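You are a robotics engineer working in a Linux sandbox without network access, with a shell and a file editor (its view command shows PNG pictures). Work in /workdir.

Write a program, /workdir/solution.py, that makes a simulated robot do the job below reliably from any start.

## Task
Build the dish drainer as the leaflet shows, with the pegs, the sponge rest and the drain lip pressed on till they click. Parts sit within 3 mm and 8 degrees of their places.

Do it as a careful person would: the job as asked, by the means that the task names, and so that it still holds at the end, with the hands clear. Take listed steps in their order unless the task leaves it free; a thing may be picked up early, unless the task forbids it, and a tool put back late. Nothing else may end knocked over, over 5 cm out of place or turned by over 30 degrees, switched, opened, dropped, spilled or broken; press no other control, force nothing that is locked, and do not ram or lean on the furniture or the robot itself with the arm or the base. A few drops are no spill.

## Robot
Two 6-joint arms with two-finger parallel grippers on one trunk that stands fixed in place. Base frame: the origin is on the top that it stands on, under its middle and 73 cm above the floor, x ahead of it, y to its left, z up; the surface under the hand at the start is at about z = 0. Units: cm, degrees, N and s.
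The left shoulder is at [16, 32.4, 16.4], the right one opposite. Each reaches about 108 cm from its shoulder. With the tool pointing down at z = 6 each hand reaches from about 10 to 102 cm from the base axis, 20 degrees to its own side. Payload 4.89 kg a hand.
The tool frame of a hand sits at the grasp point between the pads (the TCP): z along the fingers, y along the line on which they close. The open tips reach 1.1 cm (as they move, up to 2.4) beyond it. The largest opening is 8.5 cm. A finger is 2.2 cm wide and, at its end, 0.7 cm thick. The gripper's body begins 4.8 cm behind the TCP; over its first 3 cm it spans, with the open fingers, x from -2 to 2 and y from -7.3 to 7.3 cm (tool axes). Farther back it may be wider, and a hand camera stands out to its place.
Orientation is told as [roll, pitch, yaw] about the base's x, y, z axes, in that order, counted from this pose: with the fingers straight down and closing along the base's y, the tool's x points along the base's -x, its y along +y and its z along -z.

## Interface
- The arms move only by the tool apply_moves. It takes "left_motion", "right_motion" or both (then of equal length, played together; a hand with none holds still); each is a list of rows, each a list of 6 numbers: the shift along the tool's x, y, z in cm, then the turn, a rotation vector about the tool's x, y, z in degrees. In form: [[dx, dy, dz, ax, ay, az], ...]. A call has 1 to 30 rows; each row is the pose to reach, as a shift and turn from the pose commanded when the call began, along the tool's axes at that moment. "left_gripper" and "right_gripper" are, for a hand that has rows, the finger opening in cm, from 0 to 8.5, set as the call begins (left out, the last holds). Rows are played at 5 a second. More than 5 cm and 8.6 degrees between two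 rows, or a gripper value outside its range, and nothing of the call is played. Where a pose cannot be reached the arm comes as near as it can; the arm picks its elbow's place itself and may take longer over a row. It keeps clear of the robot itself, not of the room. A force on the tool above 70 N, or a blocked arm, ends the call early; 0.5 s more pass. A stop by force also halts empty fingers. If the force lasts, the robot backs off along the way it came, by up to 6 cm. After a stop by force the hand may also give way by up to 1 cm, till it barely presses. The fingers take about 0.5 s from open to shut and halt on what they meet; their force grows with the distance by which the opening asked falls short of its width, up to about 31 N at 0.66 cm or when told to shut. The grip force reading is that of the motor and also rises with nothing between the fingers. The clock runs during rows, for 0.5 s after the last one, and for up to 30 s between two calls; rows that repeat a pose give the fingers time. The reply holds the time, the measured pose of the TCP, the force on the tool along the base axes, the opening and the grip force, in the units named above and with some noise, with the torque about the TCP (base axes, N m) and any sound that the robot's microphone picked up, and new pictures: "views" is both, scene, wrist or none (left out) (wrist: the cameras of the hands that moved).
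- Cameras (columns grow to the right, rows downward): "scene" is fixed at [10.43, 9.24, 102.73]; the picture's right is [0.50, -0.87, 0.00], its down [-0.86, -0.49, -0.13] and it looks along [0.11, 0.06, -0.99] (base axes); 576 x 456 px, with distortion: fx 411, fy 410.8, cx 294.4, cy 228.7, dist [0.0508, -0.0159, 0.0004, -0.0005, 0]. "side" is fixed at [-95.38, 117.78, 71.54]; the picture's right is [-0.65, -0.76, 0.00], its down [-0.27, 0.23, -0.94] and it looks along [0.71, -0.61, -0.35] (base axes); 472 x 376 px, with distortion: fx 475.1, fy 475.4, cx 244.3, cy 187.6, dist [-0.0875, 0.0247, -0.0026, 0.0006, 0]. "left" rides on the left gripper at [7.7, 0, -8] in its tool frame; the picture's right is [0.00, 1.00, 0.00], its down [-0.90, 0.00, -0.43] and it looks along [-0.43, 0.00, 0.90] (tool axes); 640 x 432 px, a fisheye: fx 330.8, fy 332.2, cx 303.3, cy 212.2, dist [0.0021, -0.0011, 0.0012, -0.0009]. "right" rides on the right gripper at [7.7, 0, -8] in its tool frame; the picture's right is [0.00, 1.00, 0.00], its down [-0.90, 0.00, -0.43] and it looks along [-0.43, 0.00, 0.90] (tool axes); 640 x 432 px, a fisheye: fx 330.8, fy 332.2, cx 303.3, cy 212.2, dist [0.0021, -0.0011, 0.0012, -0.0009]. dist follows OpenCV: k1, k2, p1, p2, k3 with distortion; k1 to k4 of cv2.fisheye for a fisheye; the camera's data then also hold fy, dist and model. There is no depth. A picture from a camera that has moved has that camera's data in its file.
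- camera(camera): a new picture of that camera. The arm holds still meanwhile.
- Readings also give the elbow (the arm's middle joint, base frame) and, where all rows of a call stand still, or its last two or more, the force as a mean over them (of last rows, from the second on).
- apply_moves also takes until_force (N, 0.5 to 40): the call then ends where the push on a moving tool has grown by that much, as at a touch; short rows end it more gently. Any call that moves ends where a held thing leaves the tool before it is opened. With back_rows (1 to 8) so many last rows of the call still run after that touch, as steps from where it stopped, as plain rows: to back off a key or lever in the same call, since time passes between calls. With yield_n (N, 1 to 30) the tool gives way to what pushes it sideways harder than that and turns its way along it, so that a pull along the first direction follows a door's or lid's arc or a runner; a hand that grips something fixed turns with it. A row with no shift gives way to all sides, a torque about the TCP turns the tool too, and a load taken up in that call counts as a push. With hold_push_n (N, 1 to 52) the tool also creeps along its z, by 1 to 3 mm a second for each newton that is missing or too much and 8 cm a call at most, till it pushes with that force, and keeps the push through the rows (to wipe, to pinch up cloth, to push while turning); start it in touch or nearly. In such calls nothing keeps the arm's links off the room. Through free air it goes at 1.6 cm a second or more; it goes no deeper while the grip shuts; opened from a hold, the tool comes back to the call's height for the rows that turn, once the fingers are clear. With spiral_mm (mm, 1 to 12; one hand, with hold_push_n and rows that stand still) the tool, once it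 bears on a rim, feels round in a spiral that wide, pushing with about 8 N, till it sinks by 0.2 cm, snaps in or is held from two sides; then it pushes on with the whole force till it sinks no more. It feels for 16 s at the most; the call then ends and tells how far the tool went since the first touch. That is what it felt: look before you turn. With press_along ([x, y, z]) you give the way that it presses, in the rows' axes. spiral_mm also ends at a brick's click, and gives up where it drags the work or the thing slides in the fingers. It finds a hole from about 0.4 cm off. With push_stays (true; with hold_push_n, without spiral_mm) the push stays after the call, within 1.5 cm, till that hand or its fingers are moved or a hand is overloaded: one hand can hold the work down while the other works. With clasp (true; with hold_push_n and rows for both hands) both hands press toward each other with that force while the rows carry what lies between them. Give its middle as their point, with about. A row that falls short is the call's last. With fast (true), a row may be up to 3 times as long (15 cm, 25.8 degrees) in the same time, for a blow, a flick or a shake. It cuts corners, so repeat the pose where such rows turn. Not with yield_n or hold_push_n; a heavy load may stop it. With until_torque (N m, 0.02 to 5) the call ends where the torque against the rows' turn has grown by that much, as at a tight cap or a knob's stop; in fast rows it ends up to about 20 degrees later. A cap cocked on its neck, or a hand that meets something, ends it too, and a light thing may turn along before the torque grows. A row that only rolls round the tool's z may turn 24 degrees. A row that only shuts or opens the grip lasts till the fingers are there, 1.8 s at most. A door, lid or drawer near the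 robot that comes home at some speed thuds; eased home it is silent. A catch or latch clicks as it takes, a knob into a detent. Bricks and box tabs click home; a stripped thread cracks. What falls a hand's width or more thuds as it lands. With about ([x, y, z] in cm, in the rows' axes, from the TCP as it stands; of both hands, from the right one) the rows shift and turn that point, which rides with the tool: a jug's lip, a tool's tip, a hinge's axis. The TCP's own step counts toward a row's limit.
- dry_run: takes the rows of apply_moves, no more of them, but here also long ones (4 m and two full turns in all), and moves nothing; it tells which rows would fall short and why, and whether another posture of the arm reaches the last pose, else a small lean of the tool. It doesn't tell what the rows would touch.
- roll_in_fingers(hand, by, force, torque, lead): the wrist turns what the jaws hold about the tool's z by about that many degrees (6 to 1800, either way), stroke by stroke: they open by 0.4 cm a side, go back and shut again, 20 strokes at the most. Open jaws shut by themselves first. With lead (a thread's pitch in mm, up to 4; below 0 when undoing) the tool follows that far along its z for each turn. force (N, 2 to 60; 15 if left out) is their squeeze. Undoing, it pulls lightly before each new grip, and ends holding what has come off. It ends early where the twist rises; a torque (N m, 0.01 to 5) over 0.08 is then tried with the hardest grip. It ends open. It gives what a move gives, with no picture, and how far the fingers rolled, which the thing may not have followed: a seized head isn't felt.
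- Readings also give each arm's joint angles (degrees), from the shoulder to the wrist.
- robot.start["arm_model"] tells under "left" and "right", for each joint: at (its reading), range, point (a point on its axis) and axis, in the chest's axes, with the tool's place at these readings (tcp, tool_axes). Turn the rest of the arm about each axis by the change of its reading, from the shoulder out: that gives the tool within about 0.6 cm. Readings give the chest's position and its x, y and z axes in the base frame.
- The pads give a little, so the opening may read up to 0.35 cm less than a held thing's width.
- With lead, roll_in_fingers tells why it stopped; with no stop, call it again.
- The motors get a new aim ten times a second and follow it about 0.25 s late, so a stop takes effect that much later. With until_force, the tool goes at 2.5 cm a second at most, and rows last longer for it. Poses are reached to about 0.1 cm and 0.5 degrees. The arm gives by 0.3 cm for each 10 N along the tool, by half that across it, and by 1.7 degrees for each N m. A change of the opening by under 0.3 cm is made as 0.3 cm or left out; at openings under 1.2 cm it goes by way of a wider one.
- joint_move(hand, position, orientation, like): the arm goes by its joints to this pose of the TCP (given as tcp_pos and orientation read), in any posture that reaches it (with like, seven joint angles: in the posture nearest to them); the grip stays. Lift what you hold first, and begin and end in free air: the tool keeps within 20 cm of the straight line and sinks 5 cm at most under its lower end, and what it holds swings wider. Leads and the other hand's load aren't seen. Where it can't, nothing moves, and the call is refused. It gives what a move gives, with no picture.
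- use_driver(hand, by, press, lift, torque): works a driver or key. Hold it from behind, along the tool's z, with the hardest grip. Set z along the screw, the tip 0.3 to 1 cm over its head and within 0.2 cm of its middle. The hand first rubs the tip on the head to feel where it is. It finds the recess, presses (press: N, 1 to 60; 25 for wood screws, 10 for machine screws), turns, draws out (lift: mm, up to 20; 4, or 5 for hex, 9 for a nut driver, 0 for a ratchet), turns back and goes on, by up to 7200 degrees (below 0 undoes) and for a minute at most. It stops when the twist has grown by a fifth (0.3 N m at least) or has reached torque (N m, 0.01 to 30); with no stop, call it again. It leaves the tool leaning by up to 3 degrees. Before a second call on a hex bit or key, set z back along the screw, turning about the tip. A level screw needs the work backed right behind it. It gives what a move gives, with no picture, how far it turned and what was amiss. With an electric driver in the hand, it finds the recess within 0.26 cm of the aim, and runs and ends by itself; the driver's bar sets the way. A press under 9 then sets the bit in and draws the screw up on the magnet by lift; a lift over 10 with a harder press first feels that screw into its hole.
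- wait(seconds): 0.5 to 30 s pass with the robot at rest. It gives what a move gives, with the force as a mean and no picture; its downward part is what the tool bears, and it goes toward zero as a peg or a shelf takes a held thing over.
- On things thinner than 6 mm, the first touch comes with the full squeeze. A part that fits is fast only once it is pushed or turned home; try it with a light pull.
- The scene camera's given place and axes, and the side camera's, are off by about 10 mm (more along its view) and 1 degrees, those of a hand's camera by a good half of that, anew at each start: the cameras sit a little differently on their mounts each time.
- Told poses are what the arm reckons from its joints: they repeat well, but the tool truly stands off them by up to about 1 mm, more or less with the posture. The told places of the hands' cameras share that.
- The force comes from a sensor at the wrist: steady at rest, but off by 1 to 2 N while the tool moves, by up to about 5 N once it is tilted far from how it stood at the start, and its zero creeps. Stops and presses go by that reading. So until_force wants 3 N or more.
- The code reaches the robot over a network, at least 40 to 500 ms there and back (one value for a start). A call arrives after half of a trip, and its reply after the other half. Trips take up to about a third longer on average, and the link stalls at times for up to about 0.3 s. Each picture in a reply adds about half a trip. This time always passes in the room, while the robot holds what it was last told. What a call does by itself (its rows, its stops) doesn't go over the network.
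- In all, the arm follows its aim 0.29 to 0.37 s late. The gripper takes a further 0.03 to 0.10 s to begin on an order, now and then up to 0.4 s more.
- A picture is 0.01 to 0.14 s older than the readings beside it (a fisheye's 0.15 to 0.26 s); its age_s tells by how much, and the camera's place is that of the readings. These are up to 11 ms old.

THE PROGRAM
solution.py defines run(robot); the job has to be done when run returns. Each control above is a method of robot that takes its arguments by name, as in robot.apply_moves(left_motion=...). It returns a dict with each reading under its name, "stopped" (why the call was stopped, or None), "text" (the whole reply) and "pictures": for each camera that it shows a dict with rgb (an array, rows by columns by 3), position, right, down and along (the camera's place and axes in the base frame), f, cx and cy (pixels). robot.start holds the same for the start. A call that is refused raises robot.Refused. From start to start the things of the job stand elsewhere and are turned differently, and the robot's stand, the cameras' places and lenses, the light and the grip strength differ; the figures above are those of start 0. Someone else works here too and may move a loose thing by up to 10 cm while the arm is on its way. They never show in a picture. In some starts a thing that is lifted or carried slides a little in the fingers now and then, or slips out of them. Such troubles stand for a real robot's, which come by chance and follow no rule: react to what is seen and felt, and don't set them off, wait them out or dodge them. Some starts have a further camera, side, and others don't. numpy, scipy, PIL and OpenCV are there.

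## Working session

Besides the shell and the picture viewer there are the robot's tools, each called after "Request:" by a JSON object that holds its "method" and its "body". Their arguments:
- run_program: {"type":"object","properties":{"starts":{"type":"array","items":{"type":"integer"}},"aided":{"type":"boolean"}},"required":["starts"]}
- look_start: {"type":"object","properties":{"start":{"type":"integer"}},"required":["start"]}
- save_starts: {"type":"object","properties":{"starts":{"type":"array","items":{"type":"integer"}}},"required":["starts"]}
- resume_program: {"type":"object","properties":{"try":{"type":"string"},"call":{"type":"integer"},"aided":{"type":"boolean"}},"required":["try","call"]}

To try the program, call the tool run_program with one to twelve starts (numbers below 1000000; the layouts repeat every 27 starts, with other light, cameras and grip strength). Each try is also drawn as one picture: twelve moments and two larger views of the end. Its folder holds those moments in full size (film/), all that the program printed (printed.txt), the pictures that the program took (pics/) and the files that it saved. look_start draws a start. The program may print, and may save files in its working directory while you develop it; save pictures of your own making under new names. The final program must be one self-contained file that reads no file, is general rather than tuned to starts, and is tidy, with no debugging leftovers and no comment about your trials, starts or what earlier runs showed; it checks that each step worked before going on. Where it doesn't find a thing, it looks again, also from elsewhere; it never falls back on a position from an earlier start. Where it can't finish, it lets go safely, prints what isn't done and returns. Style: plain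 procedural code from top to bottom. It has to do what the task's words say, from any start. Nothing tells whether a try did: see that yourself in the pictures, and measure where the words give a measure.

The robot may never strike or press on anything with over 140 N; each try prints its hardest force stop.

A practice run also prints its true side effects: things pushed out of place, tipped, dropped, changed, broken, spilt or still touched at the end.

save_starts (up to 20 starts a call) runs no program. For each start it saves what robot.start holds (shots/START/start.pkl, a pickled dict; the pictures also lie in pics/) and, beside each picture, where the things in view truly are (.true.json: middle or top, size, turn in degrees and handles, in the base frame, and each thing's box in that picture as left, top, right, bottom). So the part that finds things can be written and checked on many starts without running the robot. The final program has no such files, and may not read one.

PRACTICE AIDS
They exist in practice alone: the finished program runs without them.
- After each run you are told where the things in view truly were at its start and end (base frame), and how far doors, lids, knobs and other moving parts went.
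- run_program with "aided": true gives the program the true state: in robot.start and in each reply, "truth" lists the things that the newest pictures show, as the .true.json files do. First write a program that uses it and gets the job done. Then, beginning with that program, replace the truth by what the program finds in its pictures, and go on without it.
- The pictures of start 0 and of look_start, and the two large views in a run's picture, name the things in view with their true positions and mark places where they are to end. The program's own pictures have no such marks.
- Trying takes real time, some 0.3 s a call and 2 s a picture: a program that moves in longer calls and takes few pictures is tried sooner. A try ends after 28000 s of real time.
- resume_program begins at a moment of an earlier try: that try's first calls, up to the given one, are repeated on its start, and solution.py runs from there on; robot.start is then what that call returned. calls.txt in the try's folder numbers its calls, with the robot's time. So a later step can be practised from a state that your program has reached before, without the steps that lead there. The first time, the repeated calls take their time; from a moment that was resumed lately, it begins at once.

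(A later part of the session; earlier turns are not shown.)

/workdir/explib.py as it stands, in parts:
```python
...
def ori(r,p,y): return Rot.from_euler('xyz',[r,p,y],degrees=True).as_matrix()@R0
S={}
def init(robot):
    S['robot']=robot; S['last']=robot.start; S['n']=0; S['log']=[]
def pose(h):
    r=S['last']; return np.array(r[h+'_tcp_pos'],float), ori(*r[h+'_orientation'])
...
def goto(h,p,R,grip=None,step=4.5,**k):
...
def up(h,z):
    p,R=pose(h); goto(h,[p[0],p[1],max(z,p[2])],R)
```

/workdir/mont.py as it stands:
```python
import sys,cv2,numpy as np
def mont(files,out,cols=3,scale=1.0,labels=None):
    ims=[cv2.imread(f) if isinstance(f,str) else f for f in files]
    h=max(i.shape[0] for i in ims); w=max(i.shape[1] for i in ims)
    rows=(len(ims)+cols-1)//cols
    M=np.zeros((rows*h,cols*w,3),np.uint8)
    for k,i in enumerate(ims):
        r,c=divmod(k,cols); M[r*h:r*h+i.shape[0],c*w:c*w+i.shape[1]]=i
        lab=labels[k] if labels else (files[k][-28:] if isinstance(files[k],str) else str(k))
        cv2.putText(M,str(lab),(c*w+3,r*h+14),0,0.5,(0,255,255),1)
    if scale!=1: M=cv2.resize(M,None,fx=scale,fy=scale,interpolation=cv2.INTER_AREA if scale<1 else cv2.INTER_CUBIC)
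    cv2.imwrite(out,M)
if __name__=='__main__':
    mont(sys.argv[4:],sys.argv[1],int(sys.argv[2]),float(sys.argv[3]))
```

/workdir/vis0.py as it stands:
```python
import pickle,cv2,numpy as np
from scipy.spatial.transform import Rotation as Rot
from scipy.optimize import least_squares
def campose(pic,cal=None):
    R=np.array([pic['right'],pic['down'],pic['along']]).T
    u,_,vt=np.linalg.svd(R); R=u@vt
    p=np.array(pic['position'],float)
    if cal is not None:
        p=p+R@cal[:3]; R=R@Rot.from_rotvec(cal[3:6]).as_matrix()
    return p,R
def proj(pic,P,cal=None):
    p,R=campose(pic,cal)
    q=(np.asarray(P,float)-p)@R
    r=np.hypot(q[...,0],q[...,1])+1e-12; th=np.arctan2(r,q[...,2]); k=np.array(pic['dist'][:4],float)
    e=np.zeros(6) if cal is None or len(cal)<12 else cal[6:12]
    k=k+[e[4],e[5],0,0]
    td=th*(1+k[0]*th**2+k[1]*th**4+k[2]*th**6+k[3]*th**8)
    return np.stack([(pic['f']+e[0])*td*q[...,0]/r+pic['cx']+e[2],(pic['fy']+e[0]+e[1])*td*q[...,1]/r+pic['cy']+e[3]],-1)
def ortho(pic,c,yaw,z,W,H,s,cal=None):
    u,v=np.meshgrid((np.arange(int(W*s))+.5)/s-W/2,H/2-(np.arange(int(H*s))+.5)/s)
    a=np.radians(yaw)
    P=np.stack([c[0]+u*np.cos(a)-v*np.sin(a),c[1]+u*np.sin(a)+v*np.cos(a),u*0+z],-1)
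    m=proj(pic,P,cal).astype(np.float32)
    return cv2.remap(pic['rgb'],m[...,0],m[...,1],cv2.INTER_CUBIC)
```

View /workdir/v/a.png

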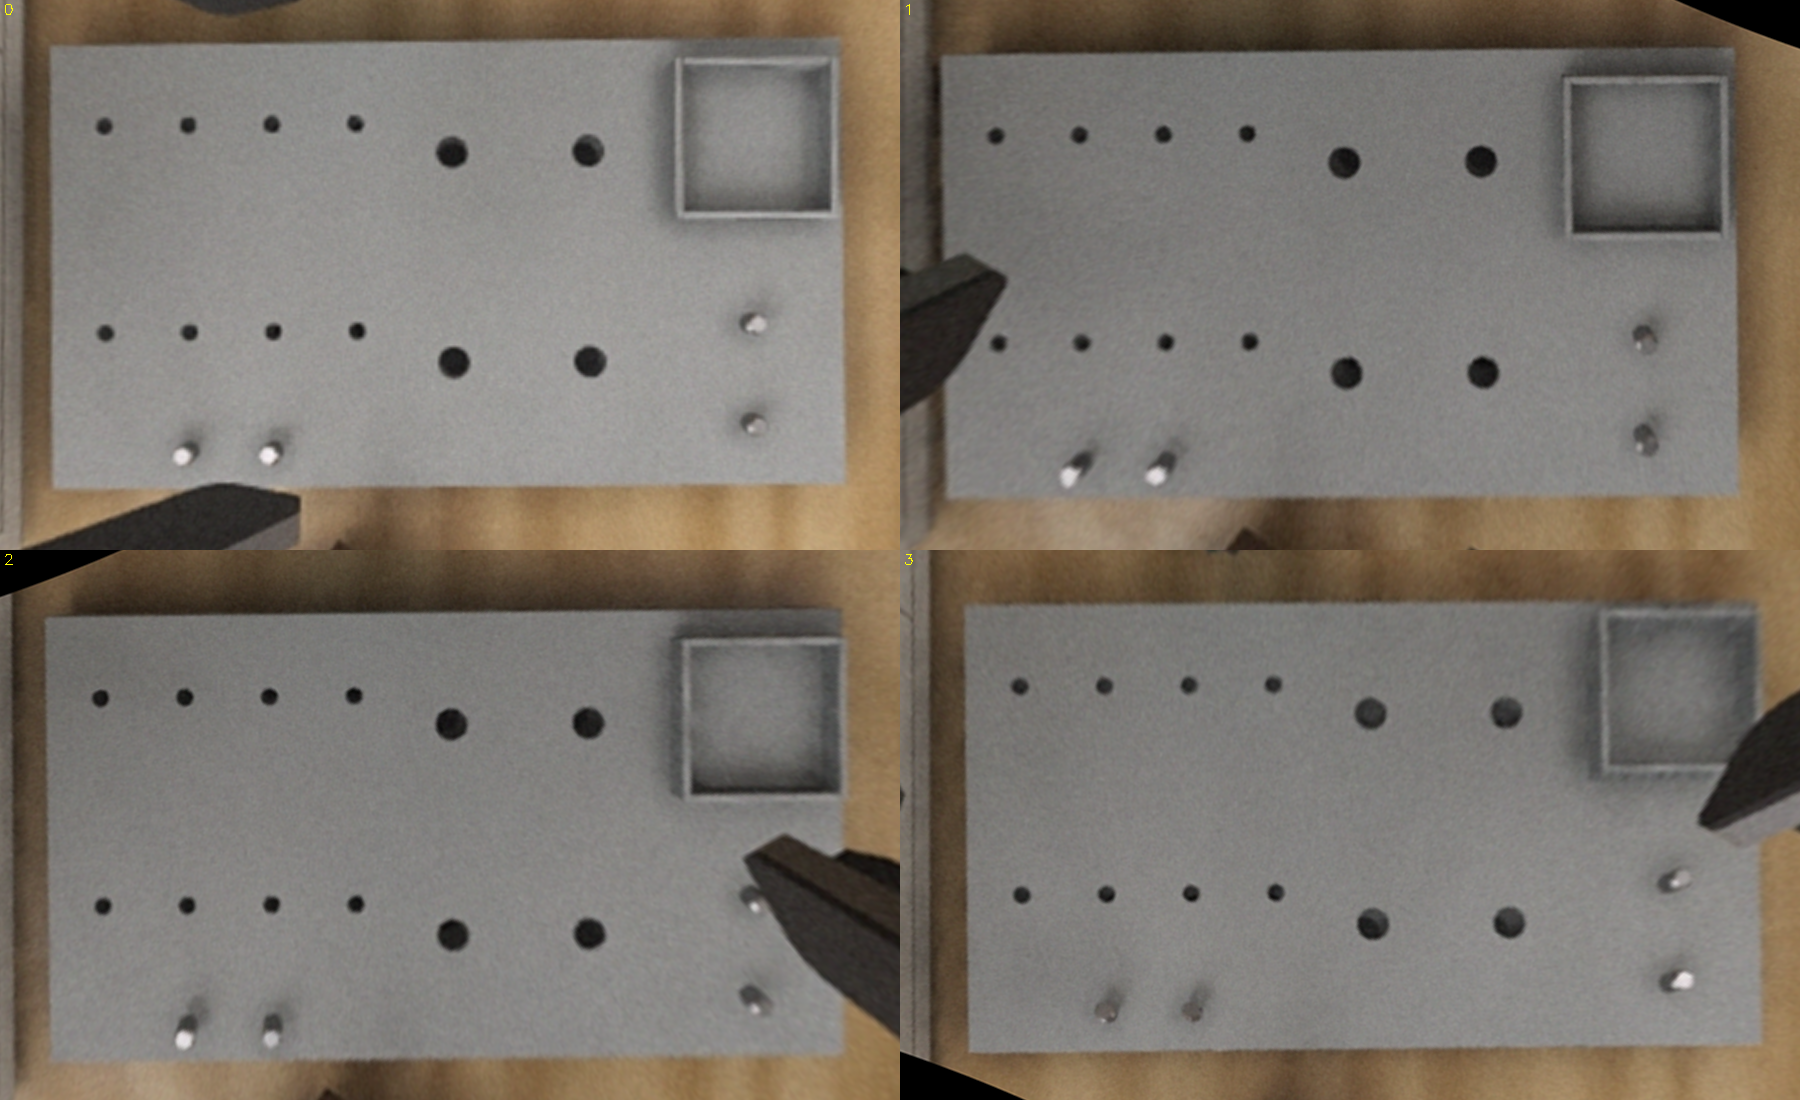

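```bash
cd /workdir; cat > ba.py <<'E'
from vis0 import *
from scipy.ndimage import map_coordinates, gaussian_filter
L=pickle.load(open('runs/004_start8/log.pkl','rb'))
H0=np.array([[u,v] for v in (5.9,-2.5) for u in (-13.8,-10.4,-7.0,-3.6)]+[[u,v] for v in (4.8,-3.7) for u in (0.2,5.7)])
RAD=np.array([.34]*8+[.63]*4)
def world(x,H,z):
    a=x[2]; return np.c_[x[0]+H[:,0]*np.cos(a)-H[:,1]*np.sin(a),x[1]+H[:,0]*np.sin(a)+H[:,1]*np.cos(a),np.full(len(H),z)]
def measure(pic,c,r,cal):
    g=pic['rgb'].astype(np.float32).mean(2)
    s=np.linspace(-1.3,1.3,53); U,V=np.meshgrid(s,s)
    m=proj(pic,c+np.stack([U,V,0*U],-1),cal)
    if m.min()<2 or m[...,0].max()>638 or m[...,1].max()>430: return None
    p=map_coordinates(g,[m[...,1],m[...,0]],order=1)
    q=gaussian_filter(p,r*20*.6); i=np.unravel_index(q.argmin(),q.shape); c=c+[U[i],V[i],0]
    for it in range(3):
        a=np.linspace(0,2*np.pi,32,endpoint=False); t=np.linspace(r-.25,r+.25,41)
        D=np.c_[np.cos(a),np.sin(a),0*a]
        m=proj(pic,c+D[:,None]*t[None,:,None],cal)
        p=map_coordinates(g,[m[...,1],m[...,0]],order=3)
        d=np.gradient(gaussian_filter(p,(0,2)),axis=1); 
        w=np.maximum(d-0.5*d.max(1,keepdims=True),0); e=(w*t).sum(1)/(w.sum(1)+1e-9)
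        A=np.c_[D[:,:2],np.ones(32)]; x=np.linalg.lstsq(A,e,rcond=None)[0]; c=c+[x[0],x[1],0]
    if (A@x-e).std()>0.03 or abs(x[2]-r)>.1: return None
    return proj(pic,c,cal),x[2]
V=[l for l in L if l['tag']=='base']
cal={'left':np.zeros(12),'right':np.zeros(12)}; x=np.array([34,3.9,np.pi]); H=H0.copy(); z=2.0
for mode in (6,6,12):
    obs=[]
    for k,l in enumerate(V):
        W=world(x,H,z)
        for j in range(12):
            m=measure(l['pic'],W[j],RAD[j],cal[l['cam']])
            if m: obs.append((k,j,m[0],m[1]))
    def unpack(p):
        c={'left':np.r_[p[0:mode],np.zeros(12-mode)],'right':np.r_[p[12:12+mode],np.zeros(12-mode)]}
        return c,p[24],p[25:49].reshape(12,2)
    def res(p):
        c,z,H=unpack(p); W=world(x,H,z)
        pr=[proj(l['pic'],W,c[l['cam']]) for l in V]
        return np.r_[np.concatenate([pr[k][j]-m for k,j,m,_ in obs]),p[:24]*1e-3]
    s=least_squares(res,np.r_[cal['left'],cal['right'],z,H.ravel()],loss='soft_l1',f_scale=.5)
    cal,z,H=unpack(s.x); np.set_printoptions(precision=3,suppress=True,linewidth=150)
    r=s.fun[:-24].reshape(-1,2)
    print(mode,len(obs),'rms',r.std(),'z',z); print(cal); print(H.T)
    print([round(np.mean([o[3] for o in obs if o[1]==j]),3) for j in range(12)])
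    for k in range(len(V)):
        q=r[[o[0]==k for o in obs]]; print(k,V[k]['cam'],len(q),q.mean(0),q.std(0),end=' | ' if k%2==0 else '\n')
    if mode==6: pickle.dump((cal,z,H,x),open('cal8.pkl','wb'))
E
python3 ba.py
```

```text
6 248 rms 0.19709504687186682 z 1.9730895655652343
{'left': array([ 0.499,  0.268, -1.112, -0.003,  0.004, -0.   ,  0.   ,  0.   ,  0.   ,  0.   ,  0.   ,  0.   ]), 'right': array([ 0.602, -0.44 , -1.321, -0.007, -0.004,  0.002,  0.   ,  0.   ,  0.   ,  0.   ,  0.   ,  0.   ])}
[[-14.334 -10.804  -7.269  -3.734 -14.283 -10.749  -7.214  -3.678   0.327   6.05    0.39    6.108]
 [  5.838   5.862   5.886   5.913  -2.9    -2.871  -2.849  -2.826   4.69    4.726  -4.151  -4.115]]
[np.float64(0.318), np.float64(0.315), np.float64(0.319), np.float64(0.319), np.float64(0.316), np.float64(0.318), np.float64(0.316), np.float64(0.317), np.float64(0.617), np.float64(0.621), np.float64(0.618), np.float64(0.618)]
0 right 12 [-0.199  0.175] [0.073 0.085] | 1 right 12 [0.22  0.255] [0.093 0.081]
2 right 11 [-0.138 -0.117] [0.062 0.061] | 3 right 11 [-0.065  0.097] [0.126 0.09 ]
4 right 12 [-0.217 -0.152] [0.07  0.071] | 5 right 12 [-0.236 -0.144] [0.119 0.124]
6 right 11 [ 0.    -0.062] [0.048 0.098] | 7 right 11 [ 0.278 -0.193] [0.078 0.098]
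8 right 11 [0.122 0.102] [0.044 0.098] | 9 right 11 [0.066 0.01 ] [0.163 0.078]
10 right 12 [ 0.184 -0.125] [0.061 0.092] | 11 right 12 [-0.145  0.04 ] [0.094 0.125]
12 right 11 [ 0.163 -0.107] [0.073 0.042] | 13 right 11 [0.005 0.256] [0.16 0.08]
14 left 12 [-0.022 -0.062] [0.11 0.15] | 15 left 12 [ 0.046 -0.349] [0.102 0.166]
16 left 11 [0.346 0.048] [0.172 0.113] | 17 left 11 [0.282 0.062] [0.099 0.066]
18 left 10 [-0.189  0.174] [0.135 0.094] | 19 left 10 [-0.099 -0.085] [0.148 0.113]
20 left 12 [-0.085  0.194] [0.078 0.125] | 21 left 10 [-0.267 -0.011] [0.081 0.059]
6 252 rms 0.1965956892073264 z 1.9743779530663081
{'left': array([ 0.488,  0.27 , -1.193, -0.003,  0.004, -0.   ,  0.   ,  0.   ,  0.   ,  0.   ,  0.   ,  0.   ]), 'right': array([ 0.604, -0.44 , -1.398, -0.007, -0.004,  0.002,  0.   ,  0.   ,  0.   ,  0.   ,  0.   ,  0.   ])}
[[-14.374 -10.834  -7.289  -3.744 -14.324 -10.78   -7.235  -3.689   0.328   6.068   0.387   6.124]
 [  5.856   5.88    5.904   5.931  -2.908  -2.878  -2.856  -2.834   4.703   4.74   -4.16   -4.125]]
[np.float64(0.334), np.float64(0.331), np.float64(0.335), np.float64(0.335), np.float64(0.332), np.float64(0.335), np.float64(0.332), np.float64(0.333), np.float64(0.648), np.float64(0.652), np.float64(0.649), np.float64(0.648)]
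0 right 12 [-0.201  0.18 ] [0.074 0.085] | 1 right 12 [0.214 0.257] [0.1   0.081]
2 right 11 [-0.15  -0.128] [0.066 0.062] | 3 right 11 [-0.064  0.093] [0.134 0.092]
4 right 12 [-0.216 -0.16 ] [0.072 0.072] | 5 right 12 [-0.232 -0.151] [0.121 0.132]
6 right 11 [-0.008 -0.069] [0.048 0.099] | 7 right 11 [ 0.273 -0.197] [0.081 0.102]
8 right 11 [0.121 0.108] [0.043 0.096] | 9 right 11 [0.069 0.013] [0.163 0.08 ]
10 right 12 [ 0.194 -0.118] [0.056 0.086] | 11 right 12 [-0.14  0.04] [0.105 0.122]
12 right 11 [ 0.165 -0.099] [0.074 0.042] | 13 right 11 [0.009 0.263] [0.162 0.082]
14 left 12 [-0.006 -0.054] [0.108 0.148] | 15 left 12 [ 0.063 -0.34 ] [0.094 0.159]
16 left 11 [0.357 0.046] [0.172 0.118] | 17 left 11 [0.303 0.065] [0.096 0.067]
18 left 11 [-0.179  0.168] [0.125 0.091] | 19 left 11 [-0.09  -0.085] [0.135 0.101]
20 left 12 [-0.082  0.166] [0.07  0.049] | 21 left 12 [-0.272 -0.009] [0.083 0.061]
12 252 rms 0.1867483160391341 z 1.9812029679002532
{'left': array([ 0.458,  0.248, -1.423,  0.001,  0.002, -0.   ,  0.676, -0.297, -0.987, -1.858, -0.035,  0.017]), 'right': array([ 0.581, -0.404, -1.281, -0.003, -0.002,  0.002, -2.897, -0.434,  0.171, -0.717, -0.043,  0.038])}
[[-14.615 -10.975  -7.362  -3.774 -14.55  -10.908  -7.297  -3.712   0.331   6.119   0.389   6.173]
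 [  5.95    5.957   5.964   5.979  -2.948  -2.911  -2.882  -2.854   4.734   4.781  -4.189  -4.161]]
[np.float64(0.335), np.float64(0.332), np.float64(0.336), np.float64(0.336), np.float64(0.333), np.float64(0.336), np.float64(0.333), np.float64(0.334), np.float64(0.649), np.float64(0.654), np.float64(0.65), np.float64(0.65)]
0 right 12 [-0.191  0.142] [0.049 0.152] | 1 right 12 [0.189 0.248] [0.061 0.092]
2 right 11 [-0.17 -0.11] [0.065 0.065] | 3 right 11 [-0.036  0.084] [0.14  0.084]
4 right 12 [-0.209 -0.085] [0.067 0.053] | 5 right 12 [-0.224 -0.173] [0.109 0.102]
6 right 11 [-0.024 -0.062] [0.049 0.084] | 7 right 11 [ 0.274 -0.196] [0.063 0.105]
8 right 11 [0.118 0.089] [0.061 0.126] | 9 right 11 [ 0.065 -0.005] [0.149 0.086]
10 right 12 [ 0.181 -0.065] [0.057 0.109] | 11 right 12 [-0.117  0.019] [0.102 0.105]
12 right 11 [ 0.163 -0.111] [0.064 0.08 ] | 13 right 11 [0.01  0.258] [0.142 0.081]
14 left 12 [-0.034 -0.067] [0.128 0.112] | 15 left 12 [ 0.043 -0.288] [0.133 0.134]
16 left 11 [0.317 0.022] [0.216 0.076] | 17 left 11 [0.301 0.08 ] [0.107 0.075]
18 left 11 [-0.154  0.138] [0.167 0.064] | 19 left 11 [-0.064 -0.068] [0.14  0.056]
20 left 12 [-0.066  0.143] [0.113 0.078] | 21 left 12 [-0.255  0.012] [0.084 0.069]
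```

```bash
cd /workdir; sed -e "s/V=\[l for l in L if l\['tag'\]=='base'\]/V=[l for l in L if l['tag'] in ('base','cutlery holder','pack','cutlery divider')]/" -e "s/^for mode in (6,6,12):/cal,z,H,x=pickle.load(open('cal8.pkl','rb'))\nfor mode in (6,6,12):/" -e "s/pickle.dump((cal,z,H,x),open('cal8.pkl'/pickle.dump((cal,z,H,x),open('cal8b.pkl'/" -e "s/^    for k in range(len(V)):/    for k in range(len(V) if mode==12 else 0):/" ba.py > ba2.py; python3 ba2.py 2>&1 | grep -v -i warn
```

```text
  q=r[[o[0]==k for o in obs]]; print(k,V[k]['cam'],len(q),q.mean(0),q.std(0),end=' | ' if k%2==0 else '\n')
  ret = um.true_divide(
  ret = _var(a, axis=axis, dtype=dtype, out=out, ddof=ddof,
  arrmean = um.true_divide(arrmean, div, out=arrmean,
  ret = um.true_divide(
6 429 rms 0.219256315097507 z 1.9812108054073556
{'left': array([ 0.532,  0.289, -0.103, -0.002,  0.002, -0.001,  0.   ,  0.   ,  0.   ,  0.   ,  0.   ,  0.   ]), 'right': array([ 0.621, -0.413, -0.237, -0.006, -0.006,  0.001,  0.   ,  0.   ,  0.   ,  0.   ,  0.   ,  0.   ])}
[[-13.781 -10.384  -6.986  -3.59  -13.716 -10.322  -6.923  -3.527   0.316   5.814   0.379   5.874]
 [  5.6     5.626   5.652   5.68   -2.802  -2.771  -2.747  -2.723   4.505   4.547  -3.991  -3.952]]
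[np.float64(0.332), np.float64(0.331), np.float64(0.335), np.float64(0.334), np.float64(0.328), np.float64(0.33), np.float64(0.329), np.float64(0.329), np.float64(0.65), np.float64(0.654), np.float64(0.646), np.float64(0.647)]
6 426 rms 0.21846602056569156 z 1.9799378005128858
{'left': array([ 0.532,  0.288, -0.101, -0.002,  0.002, -0.001,  0.   ,  0.   ,  0.   ,  0.   ,  0.   ,  0.   ]), 'right': array([ 0.63 , -0.411, -0.236, -0.006, -0.006,  0.001,  0.   ,  0.   ,  0.   ,  0.   ,  0.   ,  0.   ])}
[[-13.782 -10.385  -6.986  -3.591 -13.717 -10.322  -6.923  -3.527   0.317   5.814   0.379   5.874]
 [  5.6     5.625   5.651   5.679  -2.803  -2.771  -2.748  -2.723   4.505   4.547  -3.991  -3.951]]
[np.float64(0.318), np.float64(0.316), np.float64(0.321), np.float64(0.32), np.float64(0.312), np.float64(0.316), np.float64(0.315), np.float64(0.316), np.float64(0.622), np.float64(0.626), np.float64(0.62), np.float64(0.62)]
12 426 rms 0.19984369602338467 z 1.9781179051995372
{'left': array([ 0.516,  0.284, -0.077, -0.003, -0.   , -0.001,  0.442, -0.153, -0.807,  0.07 , -0.006,  0.004]), 'right': array([ 0.606, -0.377, -0.256, -0.008, -0.004,  0.001,  0.085, -0.248,  0.284,  0.891,  0.001,  0.   ])}
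[[-13.781 -10.385  -6.986  -3.59  -13.718 -10.322  -6.923  -3.527   0.317   5.816   0.379   5.875]
 [  5.602   5.627   5.652   5.679  -2.797  -2.768  -2.744  -2.719   4.504   4.548  -3.989  -3.95 ]]
[np.float64(0.318), np.float64(0.316), np.float64(0.321), np.float64(0.32), np.float64(0.312), np.float64(0.316), np.float64(0.315), np.float64(0.316), np.float64(0.622), np.float64(0.626), np.float64(0.62), np.float64(0.62)]
0 right 12 [-0.229  0.138] [0.098 0.115] | 1 right 12 [0.276 0.363] [0.064 0.057]
2 right 11 [-0.062 -0.176] [0.074 0.088] | 3 right 11 [-0.131  0.146] [0.09 0.07]
4 right 12 [-0.149 -0.144] [0.071 0.077] | 5 right 12 [-0.251 -0.097] [0.078 0.083]
6 right 11 [ 0.065 -0.089] [0.066 0.1  ] | 7 right 11 [ 0.295 -0.161] [0.095 0.116]
8 right 11 [0.172 0.095] [0.067 0.127] | 9 right 11 [0.104 0.137] [0.099 0.118]
10 right 12 [ 0.24  -0.163] [0.048 0.156] | 11 right 12 [-0.051  0.134] [0.082 0.172]
12 right 11 [ 0.214 -0.136] [0.088 0.073] | 13 right 11 [0.03  0.341] [0.09  0.121]
14 right 10 [0.09  0.264] [0.044 0.122] | 15 right 11 [-0.032 -0.047] [0.066 0.063]
16 right 10 [ 0.011 -0.028] [0.07  0.076] | 17 right 8 [-0.033 -0.3  ] [0.138 0.042]
18 right 9 [-0.203  0.123] [0.098 0.083] | 19 right 5 [-0.206 -0.09 ] [0.068 0.057]
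20 right 11 [-0.384 -0.077] [0.105 0.14 ] | 21 right 4 [-0.144 -0.068] [0.094 0.041]
22 right 6 [ 0.215 -0.106] [0.086 0.044] | 23 right 11 [-0.005 -0.144] [0.122 0.085]
24 right 8 [0.038 0.209] [0.081 0.076] | 25 right 4 [ 0.1   -0.137] [0.084 0.088]
26 right 2 [ 0.041 -0.118] [0.024 0.076] | 27 right 5 [-0.032 -0.002] [0.076 0.061]
28 right 0 [nan nan] [nan nan] | 29 right 5 [-0.102 -0.189] [0.034 0.153]
30 right 0 [nan nan] [nan nan] | 31 right 0 [nan nan] [nan nan]
32 left 11 [-0.084  0.159] [0.132 0.137] | 33 left 11 [ 0.066 -0.178] [0.096 0.102]
34 left 0 [nan nan] [nan nan] | 35 left 0 [nan nan] [nan nan]
36 left 7 [-0.023  0.072] [0.062 0.022] | 37 left 1 [0.063 0.17 ] [0. 0.]
38 left 11 [-0.163 -0.141] [0.105 0.06 ] | 39 left 11 [-0.013  0.055] [0.115 0.116]
40 left 6 [0.053 0.022] [0.082 0.048] | 41 left 7 [0.108 0.023] [0.094 0.082]
42 left 12 [ 0.056 -0.165] [0.075 0.088] | 43 left 12 [ 0.059 -0.272] [0.143 0.186]
44 left 11 [0.492 0.056] [0.082 0.066] | 45 left 11 [0.34  0.152] [0.101 0.074]
46 left 11 [-0.187  0.114] [0.099 0.063] | 47 left 11 [-0.051 -0.042] [0.195 0.135]
48 left 12 [-0.137  0.111] [0.054 0.038] | 49 left 12 [-0.352  0.024] [0.146 0.082]
```

```bash
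cd /workdir; cat > geo.py <<'E'
from vis0 import *
from mont import mont
L=pickle.load(open('runs/004_start8/log.pkl','rb'))
cal,z,H,x=pickle.load(open('cal8b.pkl','rb'))
def plane(l,o,eu,ev,W,Hh,s,grid=1.0,gam=.75):
    u,v=np.meshgrid((np.arange(int(W*s))+.5)/s-W/2,Hh/2-(np.arange(int(Hh*s))+.5)/s)
    P=np.array(o)+u[...,None]*np.array(eu)+v[...,None]*np.array(ev)
    m=proj(l['pic'],P,cal[l['cam']]).astype(np.float32)
    im=cv2.remap(l['pic']['rgb'],m[...,0],m[...,1],cv2.INTER_CUBIC)[:,:,::-1]
    im=(255*(im/255.)**gam).astype(np.uint8).copy()
    for a in np.arange(-int(W/2),int(W/2)+1,grid):
        for b in np.arange(-int(Hh/2),int(Hh/2)+1,grid):
            cv2.circle(im,(int((a+W/2)*s),int((Hh/2-b)*s)),2 if (a==0 or b==0) else 1,(0,0,255) if a==0 and b==0 else (255,255,0),-1)
    return im
def ax(yaw):
    a=np.radians(yaw); return np.array([np.cos(a),np.sin(a),0]),np.array([-np.sin(a),np.cos(a),0]),np.array([0,0,1.])
E
python3 - <<'E'
from geo import *
u,v,w=ax(58)
ims=[plane(L[i],[21.8,-42.2,z],u,v,8,8,60) for i,z in ((14,1.6),(14,.8),(19,.8),(19,.2))]
u,v,w=ax(78)
ims+=[plane(L[i],[25.7,-24,2.7],u,v,9,9,53.3) for i in (23,26)]
ims+=[plane(L[26],np.array([25.7,-24,1.4])-2.8*u,v,w,9,9,53.3)]
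u,v,w=ax(-165)
ims+=[plane(L[i],[38.4,-12.2,8.5],u,v,8,8,60) for i in (32,)]
u,v,w=ax(-89)
ims+=[plane(L[i],[38,-27.4,5.4],v,w,12,12,40) for i in (44,48)]
ims+=[plane(L[i],[38,-27.4,2.4],u,v,8,8,60) for i in (41,44)]
mont(ims,'v/a.png',4)
E
```

```text
(no output)
```

View /workdir/v/a.png

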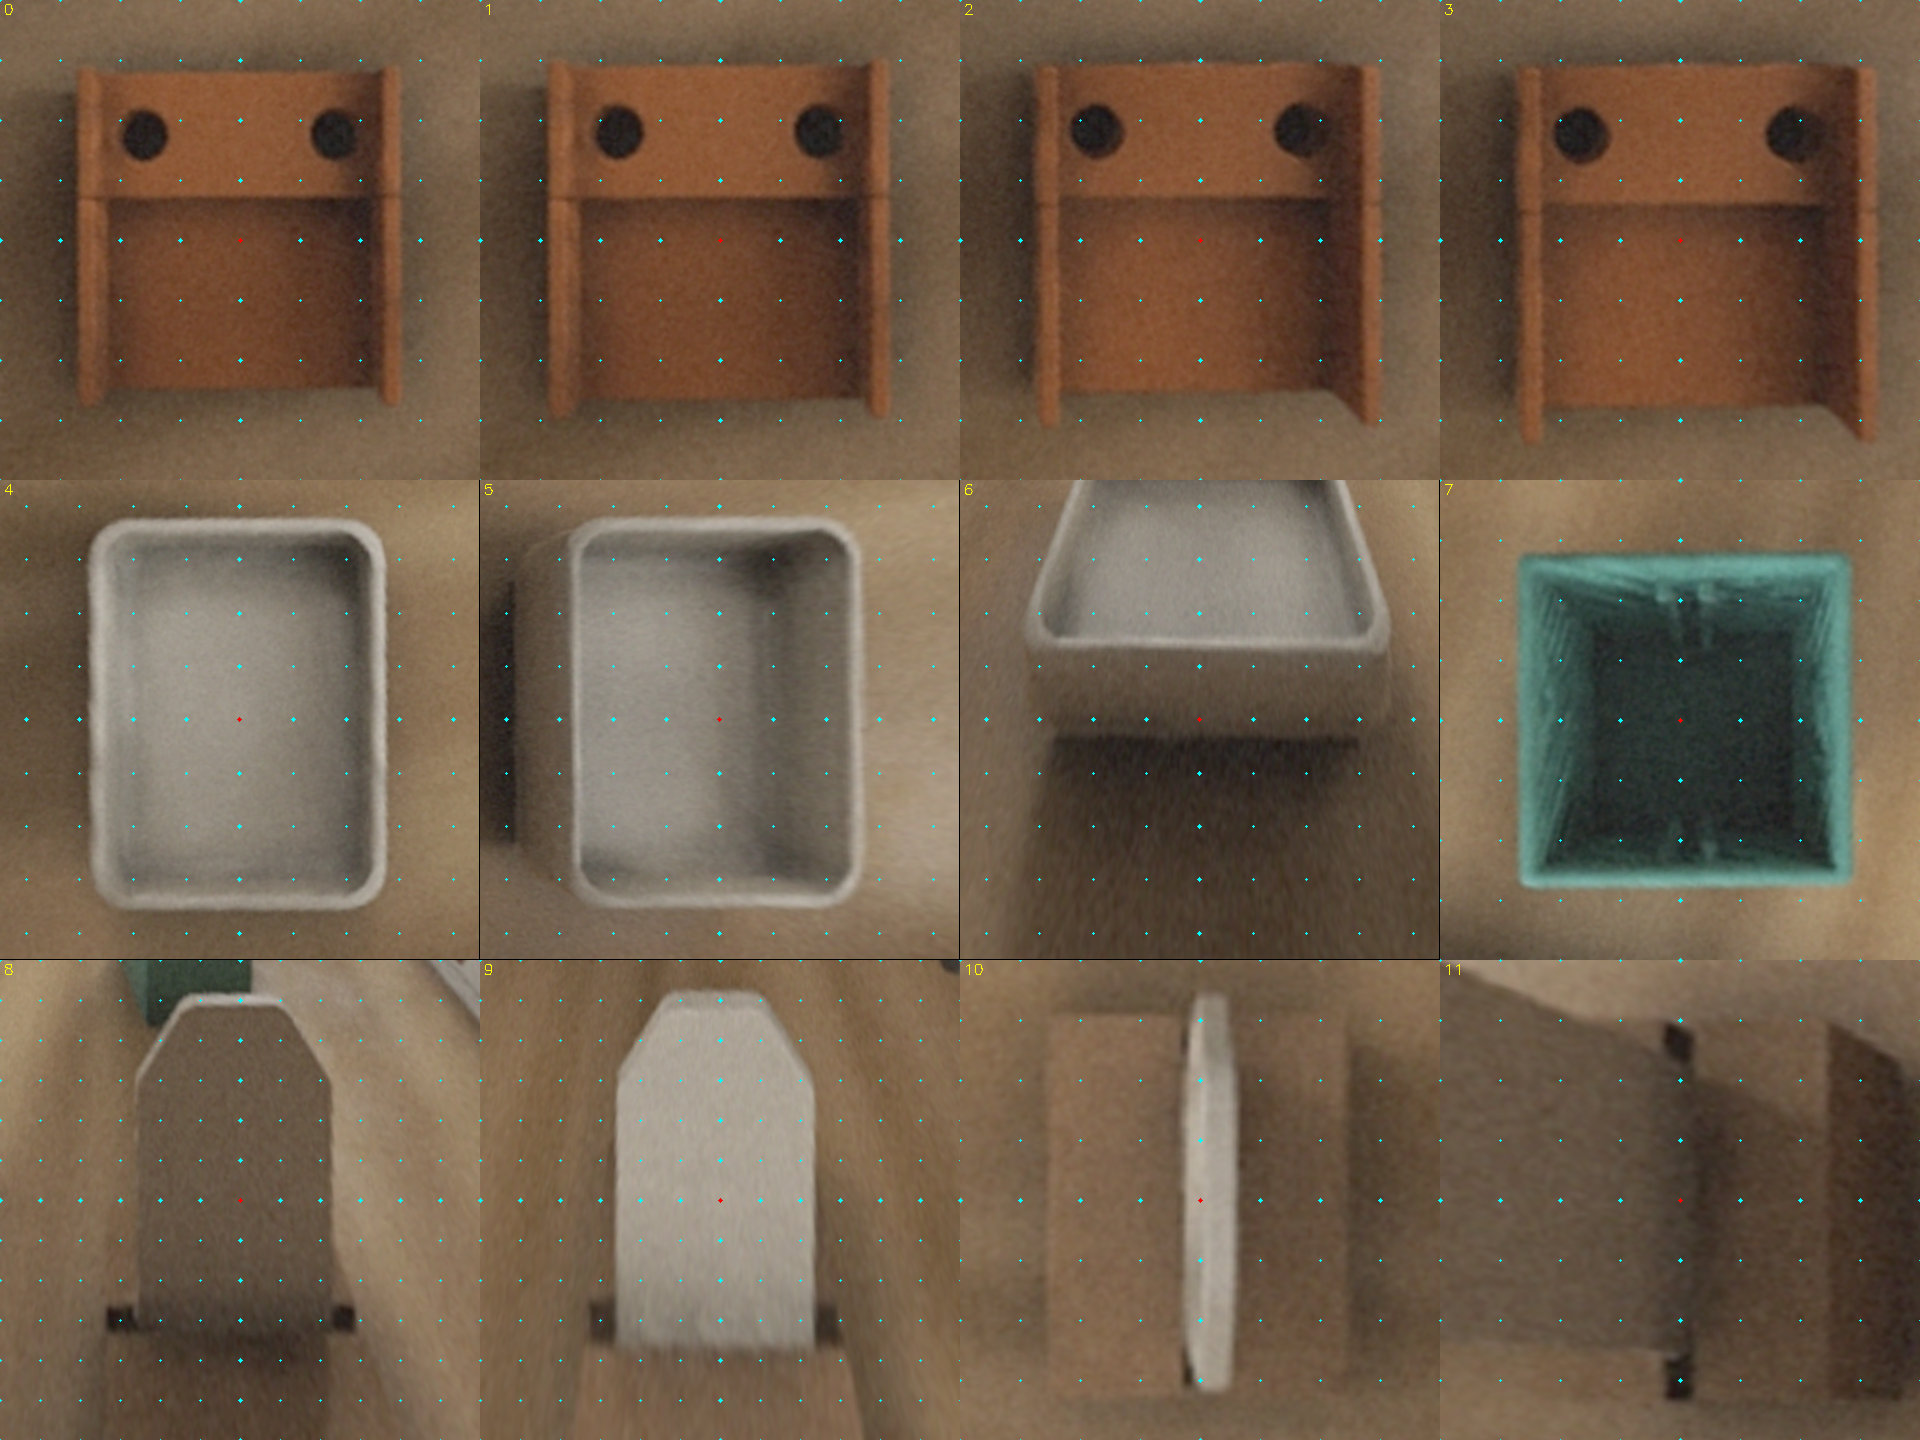

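```bash
cd /workdir; cat >> explib.py <<'E'
def rows_to(h,poses):
    p0,Ra=pose(h)
    return [list(np.r_[Ra.T@(np.array(p,float)-p0),Rot.from_matrix(Ra.T@R).as_rotvec(degrees=True)]) for p,R in poses]
def dry(h,poses):
    try:
        r=S['robot'].dry_run(**{h+'_motion':rows_to(h,poses)})
        return r['text']
    except S['robot'].Refused as e: return 'REFUSED '+str(e)
E
cat explib.py - > solution.py <<'E'
def run(robot):
    init(robot)
    up('left',36); up('right',36)
    goto('left',[35,62,38],ori(0,0,0))
    goto('right',[45,-42,36],ori(0,0,0))
    print(robot.dry_run(right_motion=[[0,0,1,0,0,0]]))
    for z in (1.5,6,10,15,22,30):
        for yaw in (-30,60,140,-120):
            R=ori(0,0,yaw)
            rs=np.arange(27,12.9,-.5)
            t=dry('right',[([40,-42,z],R)]+[([6+r,-42,z],R) for r in rs])
            print('z',z,'yaw',yaw,'rows 2.. = 27,26.5..',t)
    for z in (2,10,20):
      for yaw in (0,90,-90,170):
        R=ori(0,0,yaw)
        print('mast z',z,'yaw',yaw,dry('right',[([30,0,z],R)]+[([x,0,z],R) for x in np.arange(24,0,-1)]))
    for z in (2,10,20,30):
        print('far z',z,dry('right',[([70,-42,z],ori(0,0,0))]+[([6+r,-42,z],ori(0,0,0)) for r in np.arange(78,96,1)]))
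E
```

```text
(no output)
```

Request:
{"method": "run_program", "body": {"starts": [8]}}

```text
start 8: the program ran to its end; ended at 13 s after 45 calls; force stops 0; side effects: none; picture: runs/005_start8/film.png
truly, at the start (base frame, cm): drainer base middle [34.0, 3.9, 1.5], turned -180.0 degrees; plate hoop middle [37.9, 32.7, 4.8], turned -127.0 degrees; plate hoop middle [35.7, 29.8, 4.8], turned -127.0 degrees; plate hoop middle [33.5, 26.9, 4.8], turned -127.0 degrees; plate hoop middle [31.4, 24.1, 4.8], turned -127.0 degrees; cutlery holder middle [38.4, -12.2, 4.3], turned -165.0 degrees; cutlery divider middle [38.0, -27.4, 5.4], turned -89.0 degrees; bottle peg middle [45.1, 27.2, 6.3], turned 53.0 degrees; bottle peg middle [42.9, 24.3, 6.3], turned 53.0 degrees; bottle peg middle [40.7, 21.5, 6.3], turned 53.0 degrees; bottle peg middle [38.5, 18.6, 6.3], turned 53.0 degrees; sponge rest middle [25.7, -24.0, 1.4], turned 78.0 degrees; drain lip middle [21.8, -42.2, 0.8], turned 58.0 degrees; drainer leaflet middle [61.9, -5.0, 13.3], turned -90.0 degrees; slotted block middle [38.0, -27.4, 1.2], turned -89.0 degrees; packing block middle [36.7, 26.8, 1.6], turned -127.0 degrees
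truly, at the end (base frame, cm): drainer base middle [34.0, 3.9, 1.5], turned -180.0 degrees; plate hoop middle [37.9, 32.7, 4.8], turned -127.0 degrees; plate hoop middle [35.7, 29.8, 4.8], turned -127.0 degrees; plate hoop middle [33.5, 26.9, 4.8], turned -127.0 degrees; plate hoop middle [31.4, 24.1, 4.8], turned -127.0 degrees; cutlery holder middle [38.4, -12.2, 4.3], turned -165.0 degrees; cutlery divider middle [38.0, -27.4, 5.4], turned -89.0 degrees; bottle peg middle [45.1, 27.2, 6.3], turned 53.0 degrees; bottle peg middle [42.9, 24.3, 6.3], turned 53.0 degrees; bottle peg middle [40.7, 21.5, 6.3], turned 53.0 degrees; bottle peg middle [38.5, 18.6, 6.3], turned 53.0 degrees; sponge rest middle [25.7, -24.0, 1.4], turned 78.0 degrees; drain lip middle [21.8, -42.2, 0.8], turned 58.0 degrees; filter housing middle [34.0, 58.7, 6.2], turned 90.0 degrees; filter housing middle [34.0, 49.9, 6.2], turned 90.0 degrees; slotted block middle [38.0, -27.4, 1.2], turned -89.0 degrees
 the last pose from here)
mast z 10 yaw -90 right hand would fall short: row 18, 19, 20, 21, 22, 23, 24, 25 (row 18: the arm would meet the robot's body; short by 0.5 cm and 0.0 degrees; no clear posture reaches the last pose from here)
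mast z 10 yaw 170 right hand would fall short: row 21, 22, 23, 24, 25 (row 21: the arm would meet the robot's body; short by 0.5 cm and 0.0 degrees; no clear posture reaches the last pose from here; it does with the tool turned by [-17.0, 25.0, 0.0] degrees about the base axes)
mast z 20 yaw 0 right hand would fall short: row 20, 21, 22, 23, 24, 25 (row 20: the arm would meet the robot's body; short by 0.7 cm and 0.0 degrees; no clear posture reaches the last pose from here; it does with the tool turned by [-30.0, 0.0, 0.0] degrees about the base axes)
mast z 20 yaw 90 right hand would fall short: row 21, 22, 23, 24, 25 (row 21: the arm would meet the robot's body; short by 1.1 cm and 0.0 degrees; no clear posture reaches the last pose from here)
mast z 20 yaw -90 right hand would fall short: row 21, 22, 23, 24, 25 (row 21: the arm would meet the robot's body; short by 1.1 cm and 0.0 degrees; no clear posture reaches the last pose from here)
mast z 20 yaw 170 right hand would fall short: row 24, 25 (row 24: the arm would meet the robot's body; short by 1.0 cm and 0.0 degrees; no clear posture reaches the last pose from here; it does with the tool turned by [-9.0, 12.0, 0.0] degrees about the base axes)
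far z 2 right hand would fall short: row 17, 18, 19 (row 17: joint 3 at its end (1 is at the shoulder); short by 0.8 cm and 0.0 degrees; no clear posture reaches the last pose from here; it does with the tool turned by [0.0, -30.0, 0.0] degrees about the base axes)
far z 10 right hand would fall short: row 16, 17, 18, 19 (row 16: joint 3 at its end (1 is at the shoulder); short by 1.1 cm and 0.0 degrees; no clear posture reaches the last pose from here; it does with the tool turned by [0.0, -30.0, 0.0] degrees about the base axes)
far z 20 right hand would fall short: row 13, 14, 15, 16, 17, 18, 19 (row 13: joint 3 at its end (1 is at the shoulder); short by 1.1 cm and 0.0 degrees; no clear posture reaches the last pose from here; it does with the tool turned by [0.0, -30.0, 0.0] degrees about the base axes)
far z 30 right hand would fall short: row 8, 9, 10, 11, 12, 13, 14, 15, 16, 17, 18, 19 (row 8: joint 3 at its end (1 is at the shoulder); short by 0.4 cm and 0.0 degrees; no clear posture reaches the last pose from here)
```

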